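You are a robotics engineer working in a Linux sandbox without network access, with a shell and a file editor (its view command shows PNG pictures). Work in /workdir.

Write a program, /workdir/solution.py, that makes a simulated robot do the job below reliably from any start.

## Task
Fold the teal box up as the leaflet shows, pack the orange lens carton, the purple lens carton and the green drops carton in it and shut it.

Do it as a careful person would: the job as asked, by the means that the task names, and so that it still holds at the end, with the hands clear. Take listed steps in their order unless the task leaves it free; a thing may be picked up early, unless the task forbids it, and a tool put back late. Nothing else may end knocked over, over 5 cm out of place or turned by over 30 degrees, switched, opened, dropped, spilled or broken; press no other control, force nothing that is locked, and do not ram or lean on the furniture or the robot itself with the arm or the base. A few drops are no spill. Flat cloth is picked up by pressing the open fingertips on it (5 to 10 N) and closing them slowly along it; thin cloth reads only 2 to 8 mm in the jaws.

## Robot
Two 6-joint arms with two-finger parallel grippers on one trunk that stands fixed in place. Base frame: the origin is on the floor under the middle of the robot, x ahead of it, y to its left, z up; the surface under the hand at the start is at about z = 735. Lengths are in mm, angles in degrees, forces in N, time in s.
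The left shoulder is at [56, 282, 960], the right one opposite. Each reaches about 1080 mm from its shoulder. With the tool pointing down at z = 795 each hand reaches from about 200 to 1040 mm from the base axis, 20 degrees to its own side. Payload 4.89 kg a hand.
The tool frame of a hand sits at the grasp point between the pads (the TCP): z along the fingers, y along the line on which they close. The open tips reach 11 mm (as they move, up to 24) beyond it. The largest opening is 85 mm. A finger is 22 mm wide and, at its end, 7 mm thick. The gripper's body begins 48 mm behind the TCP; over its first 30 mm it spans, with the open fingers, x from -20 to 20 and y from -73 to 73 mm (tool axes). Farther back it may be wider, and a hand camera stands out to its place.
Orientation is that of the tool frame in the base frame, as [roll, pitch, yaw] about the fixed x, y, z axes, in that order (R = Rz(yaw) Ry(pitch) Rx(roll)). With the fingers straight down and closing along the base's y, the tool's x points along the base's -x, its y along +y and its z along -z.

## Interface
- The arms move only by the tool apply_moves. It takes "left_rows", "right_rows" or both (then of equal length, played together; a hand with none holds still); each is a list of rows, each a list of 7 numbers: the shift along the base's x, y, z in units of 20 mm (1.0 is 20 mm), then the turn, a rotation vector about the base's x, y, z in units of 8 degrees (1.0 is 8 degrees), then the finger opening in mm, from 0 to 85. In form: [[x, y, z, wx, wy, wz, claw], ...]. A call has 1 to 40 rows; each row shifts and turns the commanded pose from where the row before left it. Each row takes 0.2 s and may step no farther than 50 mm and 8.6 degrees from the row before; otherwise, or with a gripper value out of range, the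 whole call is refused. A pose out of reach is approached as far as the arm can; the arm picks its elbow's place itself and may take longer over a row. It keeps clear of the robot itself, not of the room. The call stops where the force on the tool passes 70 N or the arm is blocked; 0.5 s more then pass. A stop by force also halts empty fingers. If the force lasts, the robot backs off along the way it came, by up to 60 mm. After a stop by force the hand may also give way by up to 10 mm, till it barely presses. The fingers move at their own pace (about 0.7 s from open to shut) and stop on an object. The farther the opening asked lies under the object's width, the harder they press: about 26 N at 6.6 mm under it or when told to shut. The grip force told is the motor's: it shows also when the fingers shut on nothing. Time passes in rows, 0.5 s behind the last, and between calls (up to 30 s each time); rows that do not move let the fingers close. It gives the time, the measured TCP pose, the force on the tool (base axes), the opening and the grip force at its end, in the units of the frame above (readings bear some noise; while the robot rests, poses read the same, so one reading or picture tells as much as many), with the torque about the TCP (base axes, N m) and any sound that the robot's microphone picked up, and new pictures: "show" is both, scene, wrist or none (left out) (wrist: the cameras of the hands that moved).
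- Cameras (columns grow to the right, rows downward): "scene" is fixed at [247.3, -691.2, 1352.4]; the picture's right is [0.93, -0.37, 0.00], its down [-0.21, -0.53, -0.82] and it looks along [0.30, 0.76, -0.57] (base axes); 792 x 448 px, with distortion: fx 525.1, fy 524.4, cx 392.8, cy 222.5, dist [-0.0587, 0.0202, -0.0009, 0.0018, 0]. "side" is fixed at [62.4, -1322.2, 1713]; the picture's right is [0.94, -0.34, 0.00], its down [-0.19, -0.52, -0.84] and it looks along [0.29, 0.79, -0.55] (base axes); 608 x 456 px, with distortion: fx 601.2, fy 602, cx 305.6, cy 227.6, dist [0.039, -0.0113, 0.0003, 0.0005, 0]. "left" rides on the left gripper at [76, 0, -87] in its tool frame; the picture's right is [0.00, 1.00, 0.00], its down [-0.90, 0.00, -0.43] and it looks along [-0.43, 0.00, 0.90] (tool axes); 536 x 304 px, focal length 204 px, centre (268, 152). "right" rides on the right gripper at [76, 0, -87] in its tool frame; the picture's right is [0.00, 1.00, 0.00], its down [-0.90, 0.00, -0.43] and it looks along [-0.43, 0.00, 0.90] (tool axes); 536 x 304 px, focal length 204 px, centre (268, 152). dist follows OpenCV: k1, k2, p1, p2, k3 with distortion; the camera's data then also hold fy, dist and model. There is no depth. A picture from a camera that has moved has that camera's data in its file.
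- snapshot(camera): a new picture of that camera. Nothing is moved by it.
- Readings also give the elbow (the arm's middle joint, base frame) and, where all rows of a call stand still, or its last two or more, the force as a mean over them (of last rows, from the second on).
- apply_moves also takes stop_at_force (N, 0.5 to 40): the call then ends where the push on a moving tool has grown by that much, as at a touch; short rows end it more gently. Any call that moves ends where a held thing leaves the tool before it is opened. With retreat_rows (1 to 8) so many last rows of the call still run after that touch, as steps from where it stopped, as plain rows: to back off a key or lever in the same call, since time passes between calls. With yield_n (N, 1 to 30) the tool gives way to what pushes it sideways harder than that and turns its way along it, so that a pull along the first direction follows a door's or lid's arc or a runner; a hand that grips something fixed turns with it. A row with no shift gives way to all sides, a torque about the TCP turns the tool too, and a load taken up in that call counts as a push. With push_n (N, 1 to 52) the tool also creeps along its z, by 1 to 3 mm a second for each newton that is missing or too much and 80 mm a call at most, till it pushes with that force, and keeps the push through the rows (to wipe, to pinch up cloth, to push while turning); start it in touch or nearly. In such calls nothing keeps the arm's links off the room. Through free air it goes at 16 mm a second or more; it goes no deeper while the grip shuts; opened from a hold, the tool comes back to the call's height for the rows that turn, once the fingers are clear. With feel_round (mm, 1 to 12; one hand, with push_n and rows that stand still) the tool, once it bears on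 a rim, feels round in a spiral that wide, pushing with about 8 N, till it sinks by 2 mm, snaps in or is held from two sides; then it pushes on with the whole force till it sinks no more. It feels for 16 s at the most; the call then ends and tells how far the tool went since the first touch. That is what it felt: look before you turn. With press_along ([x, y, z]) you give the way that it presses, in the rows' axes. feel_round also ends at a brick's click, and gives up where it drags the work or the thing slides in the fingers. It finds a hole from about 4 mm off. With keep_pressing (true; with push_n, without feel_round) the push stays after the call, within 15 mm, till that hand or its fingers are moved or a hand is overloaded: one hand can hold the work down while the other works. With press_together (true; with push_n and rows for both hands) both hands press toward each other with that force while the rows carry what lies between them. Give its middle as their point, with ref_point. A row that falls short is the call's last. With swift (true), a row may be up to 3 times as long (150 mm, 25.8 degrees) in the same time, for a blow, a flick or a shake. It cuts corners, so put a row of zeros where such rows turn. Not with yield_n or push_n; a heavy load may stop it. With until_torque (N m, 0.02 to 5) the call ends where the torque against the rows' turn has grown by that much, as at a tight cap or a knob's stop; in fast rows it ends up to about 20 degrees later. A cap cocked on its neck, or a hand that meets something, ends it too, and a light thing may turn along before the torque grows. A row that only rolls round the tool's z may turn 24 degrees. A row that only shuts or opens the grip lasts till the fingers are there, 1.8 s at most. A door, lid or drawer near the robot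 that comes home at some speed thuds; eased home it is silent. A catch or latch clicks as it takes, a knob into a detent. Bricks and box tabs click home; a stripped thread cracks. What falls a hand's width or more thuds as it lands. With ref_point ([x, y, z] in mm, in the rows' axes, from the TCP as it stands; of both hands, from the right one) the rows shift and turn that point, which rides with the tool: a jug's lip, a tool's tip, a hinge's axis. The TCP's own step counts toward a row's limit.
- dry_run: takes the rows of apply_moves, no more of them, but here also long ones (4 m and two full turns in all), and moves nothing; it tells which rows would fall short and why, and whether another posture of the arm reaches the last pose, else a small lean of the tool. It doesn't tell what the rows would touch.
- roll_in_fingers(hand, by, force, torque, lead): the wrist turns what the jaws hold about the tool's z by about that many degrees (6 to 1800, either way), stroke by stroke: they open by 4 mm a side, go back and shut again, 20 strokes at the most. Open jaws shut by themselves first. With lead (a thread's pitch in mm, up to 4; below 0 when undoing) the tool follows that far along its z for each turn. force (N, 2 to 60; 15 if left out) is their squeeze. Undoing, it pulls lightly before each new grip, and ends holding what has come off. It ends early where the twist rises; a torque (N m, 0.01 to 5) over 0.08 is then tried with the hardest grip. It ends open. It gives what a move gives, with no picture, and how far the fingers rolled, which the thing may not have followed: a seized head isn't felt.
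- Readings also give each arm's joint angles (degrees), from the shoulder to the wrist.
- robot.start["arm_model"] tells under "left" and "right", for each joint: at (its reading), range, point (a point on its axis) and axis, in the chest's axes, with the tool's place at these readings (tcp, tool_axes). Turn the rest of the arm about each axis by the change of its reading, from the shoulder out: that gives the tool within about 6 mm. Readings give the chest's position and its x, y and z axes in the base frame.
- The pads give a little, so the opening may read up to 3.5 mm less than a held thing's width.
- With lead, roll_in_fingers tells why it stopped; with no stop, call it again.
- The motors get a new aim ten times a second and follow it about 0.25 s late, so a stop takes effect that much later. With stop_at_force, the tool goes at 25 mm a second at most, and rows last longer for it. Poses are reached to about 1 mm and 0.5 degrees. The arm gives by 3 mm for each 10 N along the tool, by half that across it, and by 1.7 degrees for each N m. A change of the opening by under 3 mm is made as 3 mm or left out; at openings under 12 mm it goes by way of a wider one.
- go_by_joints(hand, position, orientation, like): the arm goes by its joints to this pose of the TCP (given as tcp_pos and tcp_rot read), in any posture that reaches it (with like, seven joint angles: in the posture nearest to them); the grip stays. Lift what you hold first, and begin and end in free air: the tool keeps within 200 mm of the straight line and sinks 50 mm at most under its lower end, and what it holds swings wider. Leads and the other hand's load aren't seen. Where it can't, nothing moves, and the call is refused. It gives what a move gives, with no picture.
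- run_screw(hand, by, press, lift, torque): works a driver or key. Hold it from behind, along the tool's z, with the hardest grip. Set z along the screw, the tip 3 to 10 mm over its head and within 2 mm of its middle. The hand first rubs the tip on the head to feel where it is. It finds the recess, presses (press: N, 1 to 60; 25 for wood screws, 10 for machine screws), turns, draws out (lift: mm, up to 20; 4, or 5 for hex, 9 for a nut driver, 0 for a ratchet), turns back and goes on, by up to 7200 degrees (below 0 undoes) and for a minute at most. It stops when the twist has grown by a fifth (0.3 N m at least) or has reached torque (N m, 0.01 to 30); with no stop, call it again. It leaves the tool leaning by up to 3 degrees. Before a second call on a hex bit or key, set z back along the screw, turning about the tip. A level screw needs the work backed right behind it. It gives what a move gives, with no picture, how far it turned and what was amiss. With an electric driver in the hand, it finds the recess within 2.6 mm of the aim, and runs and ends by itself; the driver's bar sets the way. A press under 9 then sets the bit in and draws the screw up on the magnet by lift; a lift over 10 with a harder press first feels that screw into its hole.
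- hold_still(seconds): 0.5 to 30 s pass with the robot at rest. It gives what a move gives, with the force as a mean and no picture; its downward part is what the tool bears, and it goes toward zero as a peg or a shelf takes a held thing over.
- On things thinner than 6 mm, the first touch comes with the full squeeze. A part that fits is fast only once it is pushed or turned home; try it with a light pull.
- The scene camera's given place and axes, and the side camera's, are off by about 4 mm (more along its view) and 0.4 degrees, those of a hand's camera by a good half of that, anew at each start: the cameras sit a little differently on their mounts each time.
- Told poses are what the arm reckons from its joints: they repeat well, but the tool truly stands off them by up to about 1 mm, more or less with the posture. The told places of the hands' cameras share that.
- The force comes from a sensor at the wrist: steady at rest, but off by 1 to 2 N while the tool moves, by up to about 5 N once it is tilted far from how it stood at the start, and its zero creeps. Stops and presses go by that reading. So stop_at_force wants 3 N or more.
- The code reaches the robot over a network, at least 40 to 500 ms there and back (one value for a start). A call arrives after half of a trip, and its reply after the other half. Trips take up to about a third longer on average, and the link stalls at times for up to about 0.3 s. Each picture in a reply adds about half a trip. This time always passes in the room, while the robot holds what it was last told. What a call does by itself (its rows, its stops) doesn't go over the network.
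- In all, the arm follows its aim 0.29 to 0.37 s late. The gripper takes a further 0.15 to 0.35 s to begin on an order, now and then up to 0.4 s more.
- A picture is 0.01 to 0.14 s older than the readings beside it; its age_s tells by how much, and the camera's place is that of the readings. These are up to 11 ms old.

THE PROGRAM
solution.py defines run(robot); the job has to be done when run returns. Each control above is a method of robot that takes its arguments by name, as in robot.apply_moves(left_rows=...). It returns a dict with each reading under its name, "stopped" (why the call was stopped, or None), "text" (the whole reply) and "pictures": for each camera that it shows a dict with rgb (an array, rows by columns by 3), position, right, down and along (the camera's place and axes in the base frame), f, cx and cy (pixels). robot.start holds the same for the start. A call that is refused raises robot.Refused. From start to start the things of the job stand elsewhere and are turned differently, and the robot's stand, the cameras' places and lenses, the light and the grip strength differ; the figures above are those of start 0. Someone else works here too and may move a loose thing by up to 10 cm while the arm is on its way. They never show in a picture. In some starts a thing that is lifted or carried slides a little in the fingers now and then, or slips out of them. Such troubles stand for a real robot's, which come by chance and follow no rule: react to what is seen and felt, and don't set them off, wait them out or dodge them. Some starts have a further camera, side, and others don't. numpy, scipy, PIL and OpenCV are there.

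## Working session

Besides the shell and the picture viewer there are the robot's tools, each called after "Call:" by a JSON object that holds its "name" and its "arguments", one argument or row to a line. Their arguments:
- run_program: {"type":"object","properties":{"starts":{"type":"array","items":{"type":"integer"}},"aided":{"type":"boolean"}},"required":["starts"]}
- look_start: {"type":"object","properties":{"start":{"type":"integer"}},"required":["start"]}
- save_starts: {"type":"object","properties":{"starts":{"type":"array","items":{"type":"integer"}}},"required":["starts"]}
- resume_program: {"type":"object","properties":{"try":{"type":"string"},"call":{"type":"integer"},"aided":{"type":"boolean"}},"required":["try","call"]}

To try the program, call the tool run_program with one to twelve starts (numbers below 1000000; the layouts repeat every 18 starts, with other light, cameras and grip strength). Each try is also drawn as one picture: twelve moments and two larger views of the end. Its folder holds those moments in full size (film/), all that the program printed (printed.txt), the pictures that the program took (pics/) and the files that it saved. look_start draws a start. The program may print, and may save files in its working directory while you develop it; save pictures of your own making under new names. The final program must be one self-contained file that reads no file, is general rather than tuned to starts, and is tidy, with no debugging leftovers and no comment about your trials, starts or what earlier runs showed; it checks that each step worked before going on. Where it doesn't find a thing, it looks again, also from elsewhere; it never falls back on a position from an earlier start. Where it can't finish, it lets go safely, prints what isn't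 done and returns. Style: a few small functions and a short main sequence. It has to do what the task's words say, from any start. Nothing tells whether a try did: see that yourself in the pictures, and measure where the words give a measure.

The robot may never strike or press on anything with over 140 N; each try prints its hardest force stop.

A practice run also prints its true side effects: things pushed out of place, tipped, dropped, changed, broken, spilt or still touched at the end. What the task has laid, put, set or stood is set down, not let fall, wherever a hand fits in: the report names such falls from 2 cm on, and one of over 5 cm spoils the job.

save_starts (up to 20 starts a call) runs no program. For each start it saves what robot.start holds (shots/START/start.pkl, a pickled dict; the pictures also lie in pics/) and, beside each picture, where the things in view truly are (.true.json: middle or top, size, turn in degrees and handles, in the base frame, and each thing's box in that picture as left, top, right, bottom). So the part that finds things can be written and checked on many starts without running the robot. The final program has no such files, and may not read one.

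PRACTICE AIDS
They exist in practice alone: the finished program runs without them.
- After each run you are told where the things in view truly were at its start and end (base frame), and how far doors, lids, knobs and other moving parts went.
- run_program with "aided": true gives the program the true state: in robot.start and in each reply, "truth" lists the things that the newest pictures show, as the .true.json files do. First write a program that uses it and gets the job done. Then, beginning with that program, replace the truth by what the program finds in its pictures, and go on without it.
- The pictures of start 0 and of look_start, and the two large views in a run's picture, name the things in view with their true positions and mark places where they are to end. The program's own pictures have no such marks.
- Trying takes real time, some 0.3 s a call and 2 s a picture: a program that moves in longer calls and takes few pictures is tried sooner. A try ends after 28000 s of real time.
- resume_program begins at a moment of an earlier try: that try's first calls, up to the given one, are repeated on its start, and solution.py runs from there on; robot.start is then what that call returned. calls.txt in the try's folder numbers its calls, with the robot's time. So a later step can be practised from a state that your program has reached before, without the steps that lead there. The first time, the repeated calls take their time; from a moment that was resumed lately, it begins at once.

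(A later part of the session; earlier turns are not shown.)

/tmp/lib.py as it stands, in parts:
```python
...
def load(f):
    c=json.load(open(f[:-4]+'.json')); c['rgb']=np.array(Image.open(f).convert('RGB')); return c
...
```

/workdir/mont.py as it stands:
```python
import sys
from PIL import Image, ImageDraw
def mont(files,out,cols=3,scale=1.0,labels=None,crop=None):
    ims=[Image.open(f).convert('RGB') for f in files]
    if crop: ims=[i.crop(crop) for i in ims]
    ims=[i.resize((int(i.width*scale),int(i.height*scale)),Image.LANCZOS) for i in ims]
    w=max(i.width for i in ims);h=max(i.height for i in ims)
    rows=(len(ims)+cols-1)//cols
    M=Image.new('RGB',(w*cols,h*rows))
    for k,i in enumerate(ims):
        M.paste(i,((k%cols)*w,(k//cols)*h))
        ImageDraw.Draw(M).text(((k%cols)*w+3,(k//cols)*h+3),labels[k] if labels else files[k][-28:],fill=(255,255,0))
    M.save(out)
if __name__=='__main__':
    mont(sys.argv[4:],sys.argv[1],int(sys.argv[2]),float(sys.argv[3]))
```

View /workdir/v/ends070.png

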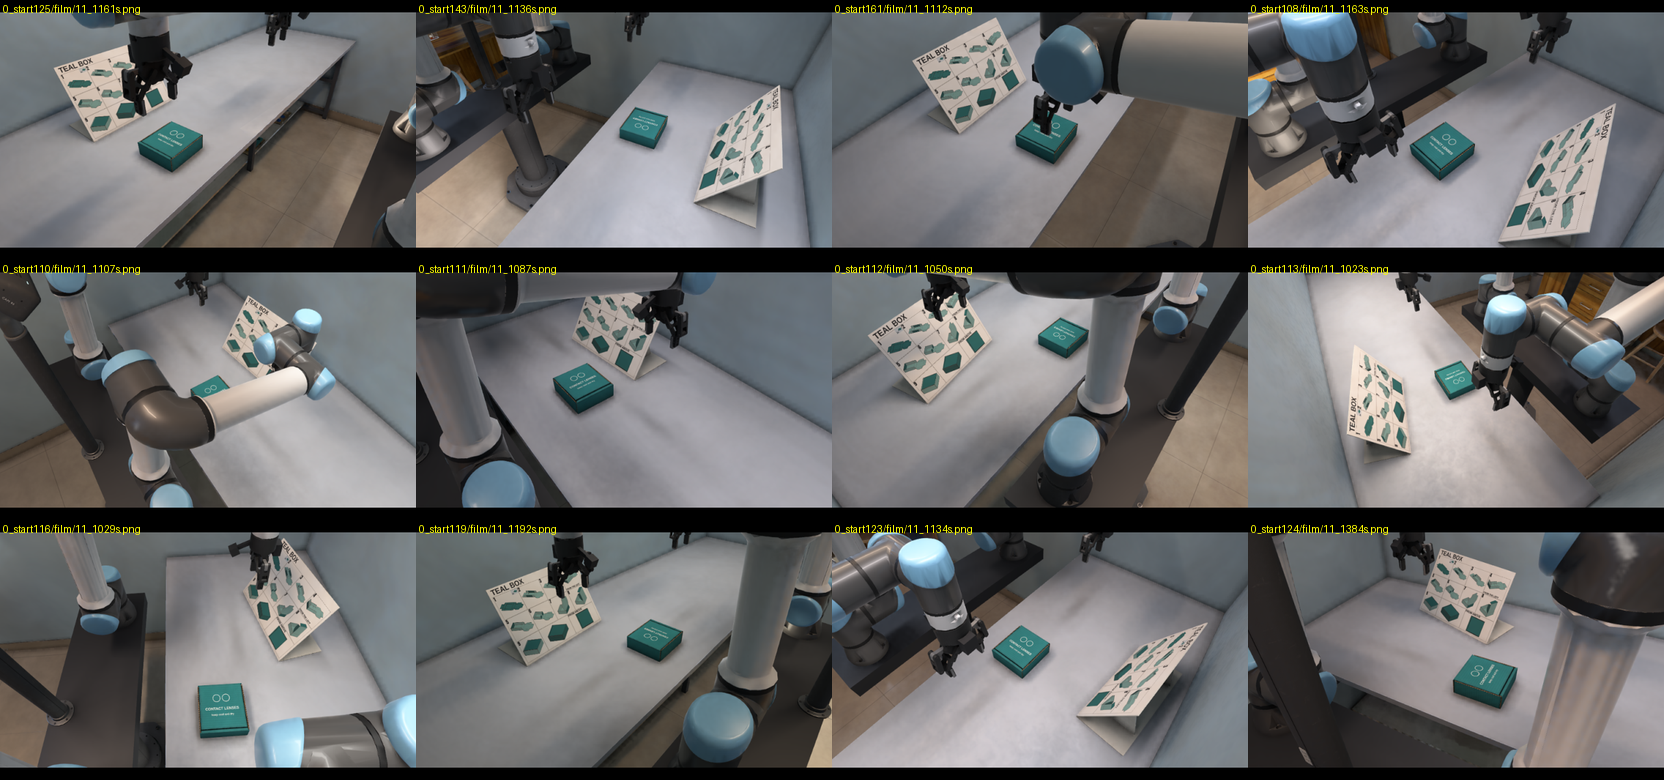

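View /workdir/v/packed070.png

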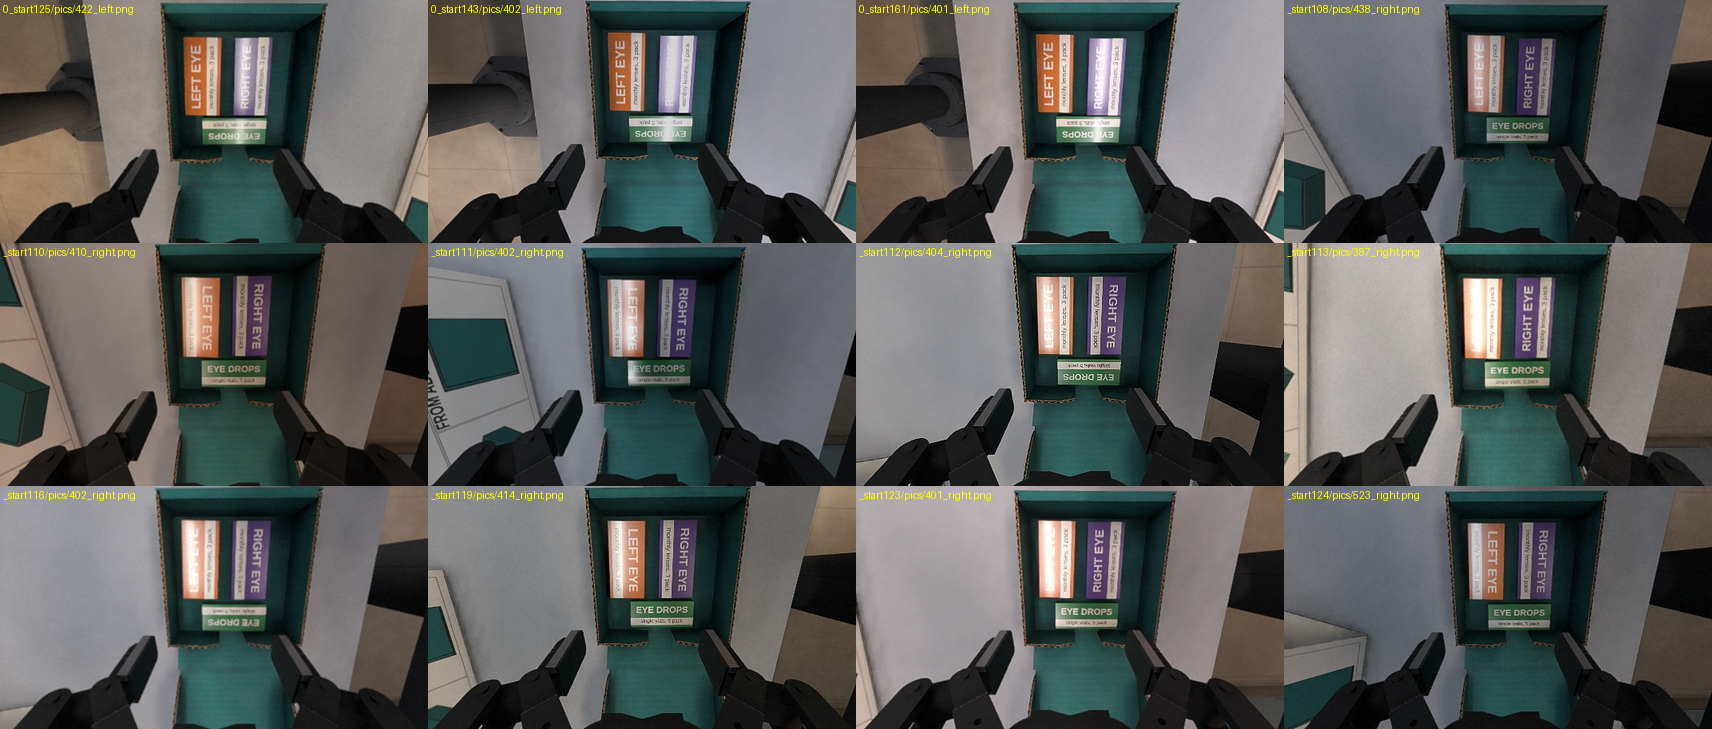

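```bash
cd /workdir; sed -n 222,240p runs/070_start108/calls.txt | tr '\n' ';'; echo; r=runs/070_start108; python3 mont.py v/108.png 3 0.9 $r/pics/258_left.png $r/pics/266_left.png $r/film/08_658s.png $r/pics/279_left.png $r/pics/280_right.png $r/pics/286_right.png; python3 - <<'E'
import glob,os
from mont import mont
p=sorted(glob.glob('runs/070_start124/pics/*.png'),key=lambda f:int(os.path.basename(f).split('_')[0]))
p=[f for f in p if 0<int(os.path.basename(f).split('_')[0])<235]
print(len(p),[os.path.basename(f)[:-4] for f in p])
import json
hi=[f for f in p if json.load(open(f[:-4]+'.json'))['position'][2]>1150 and json.load(open(f[:-4]+'.json'))['position'][0]>500 and 'right' in f]
mont(hi,'v/124.png',4,0.8)
E
```

```text
222 625.8 s apply_moves;223 627.7 s apply_moves;224 629.5 s apply_moves;225 629.7 s snapshot;226 636.3 s apply_moves;227 640.7 s apply_moves;228 643.1 s apply_moves;229 644.9 s apply_moves;230 648.0 s apply_moves;231 649.4 s apply_moves;232 651.4 s apply_moves;233 653.1 s apply_moves;234 658.4 s apply_moves;235 659.8 s apply_moves;236 662.4 s apply_moves;237 662.5 s snapshot;238 662.8 s snapshot;239 665.3 s apply_moves;240 665.5 s snapshot;
55 ['003_left', '004_right', '007_left', '008_right', '012_right', '019_right', '028_right', '034_right', '043_right', '050_right', '059_left', '060_right', '062_left', '063_right', '081_left', '082_right', '084_left', '085_right', '102_left', '103_right', '105_left', '106_right', '122_left', '123_right', '125_left', '126_right', '141_left', '142_right', '145_left', '146_right', '161_left', '162_right', '164_left', '165_right', '180_left', '181_right', '183_left', '184_right', '199_left', '200_right', '202_left', '203_right', '209_left', '210_right', '212_left', '213_right', '216_left', '217_right', '219_left',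 '220_right', '224_left', '226_left', '228_left', '231_right', '234_right']
```

View /workdir/v/108.png

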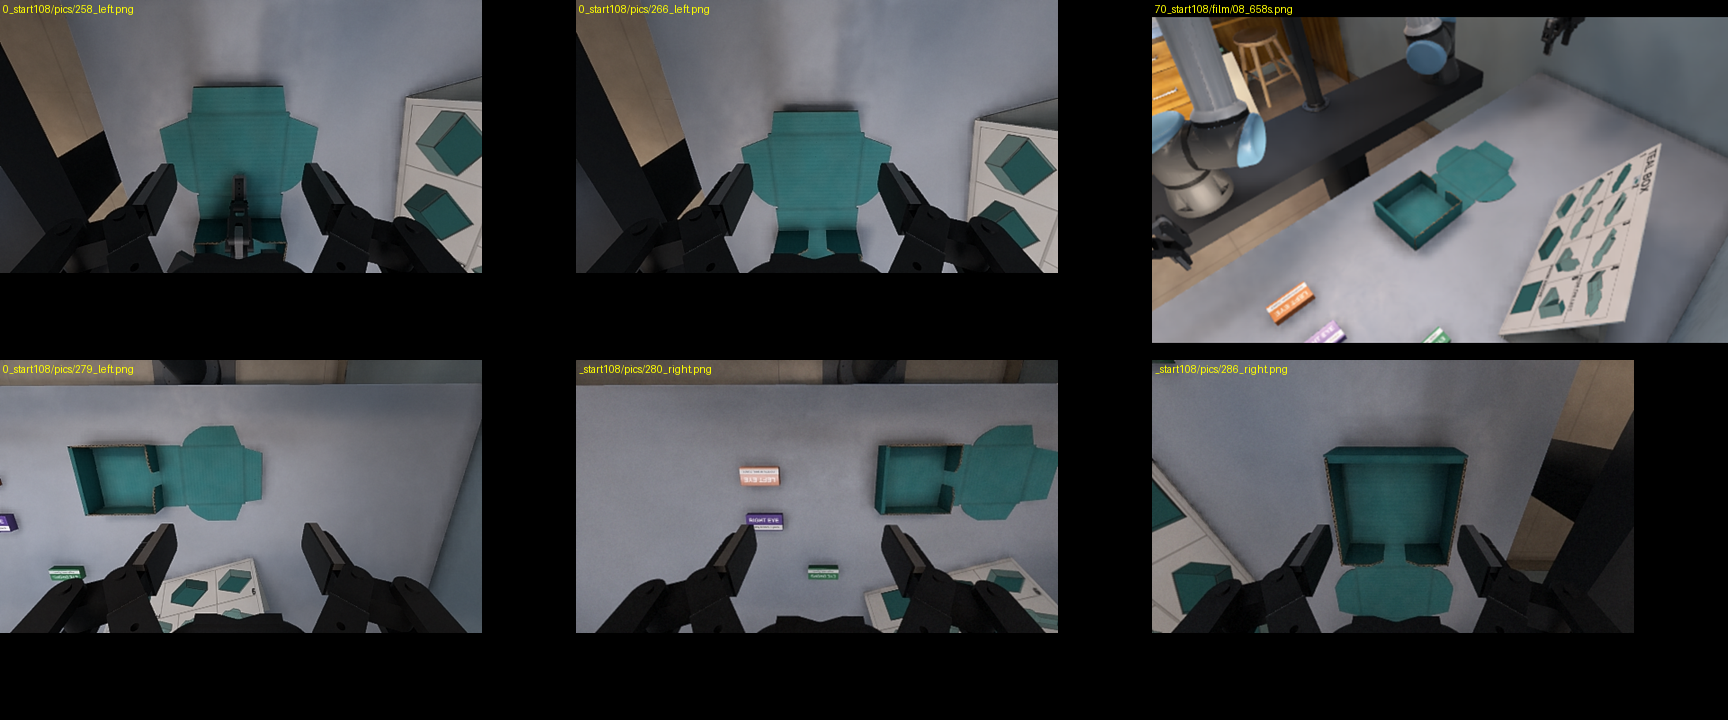

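View /workdir/v/124.png

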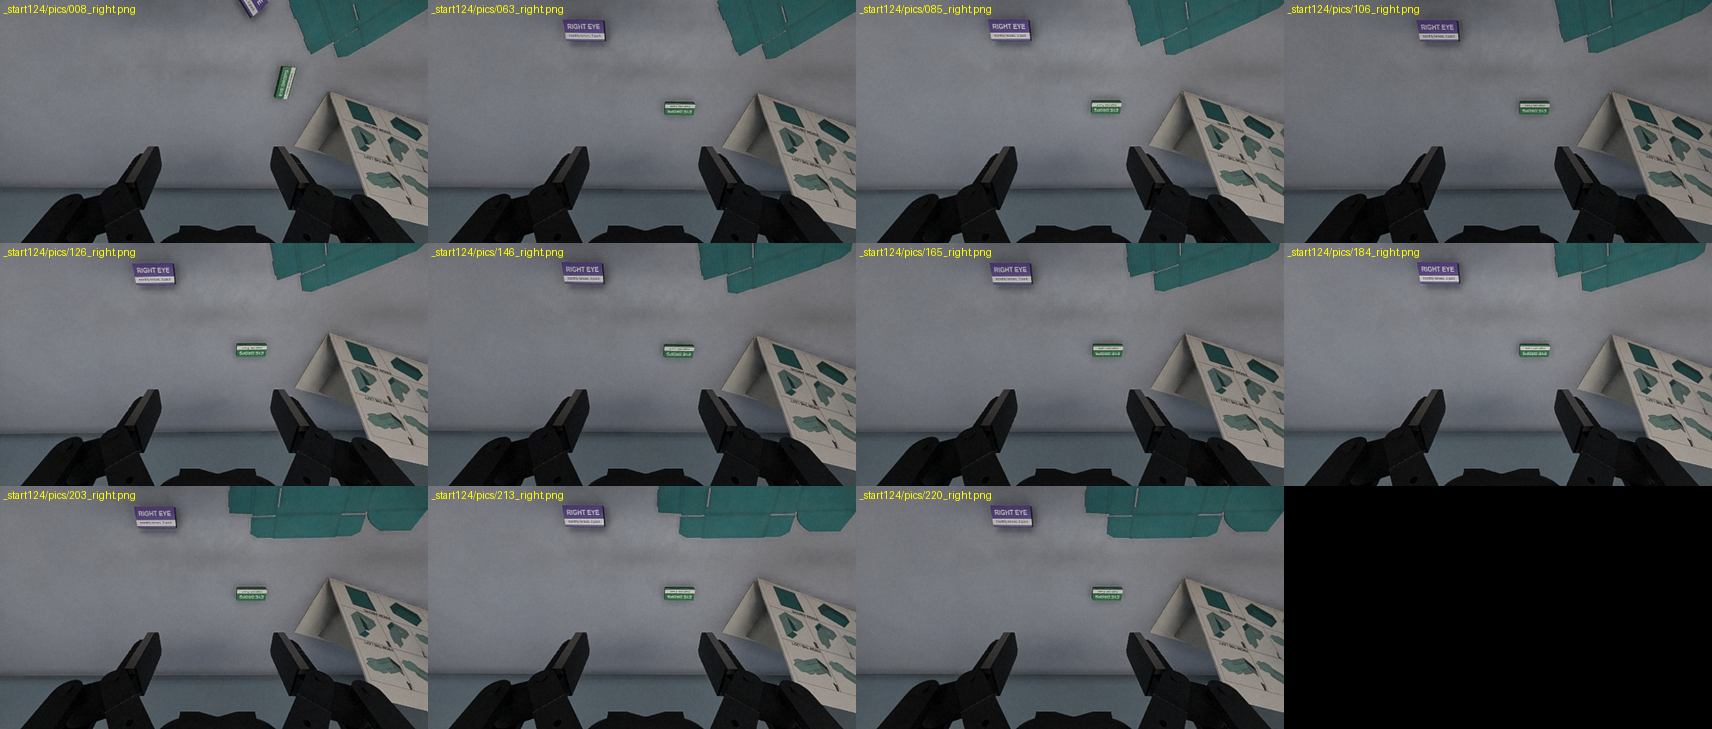

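```bash
cd /workdir; cmp solution.py runs/070_start124/solution.py && echo "identical to the tested file"; grep -nE "^(import|from) " solution.py; echo "-- leftovers:"; grep -nE "\bopen\(|pickle|truth|imwrite|imread|np\.(load|save)|HARNESS|TODO|DEBUG" solution.py; echo "-- prints:"; grep -n "print(" solution.py; echo "-- messages in the last run:"; cat runs/070_start*/printed.txt | cut -c1-110 | sort | uniq -c
```

```text
identical to the tested file
8:import re
9:from collections import namedtuple
10:from contextlib import contextmanager, suppress
11:from itertools import dropwhile, product
13:import cv2
14:import numpy as np
15:from scipy.ndimage import binary_closing, binary_fill_holes
16:from scipy.optimize import least_squares, minimize
17:from scipy.spatial.transform import Rotation
-- leftovers:
-- prints:
1345:            print(f"Could not {what}: {trouble}")
1354:            print("Not done:", ", ".join(what for what, *_ in STEPS[number:]))
1356:    print("The box is folded, packed and shut.")
-- messages in the last run:
      1 Could not make room for the box: there is no room to fold the box
      1 Could not raise the back wall: stopped in row 19 (right hand): the force on the tool passed its limit at 70 N 
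     12 The box is folded, packed and shut.
```

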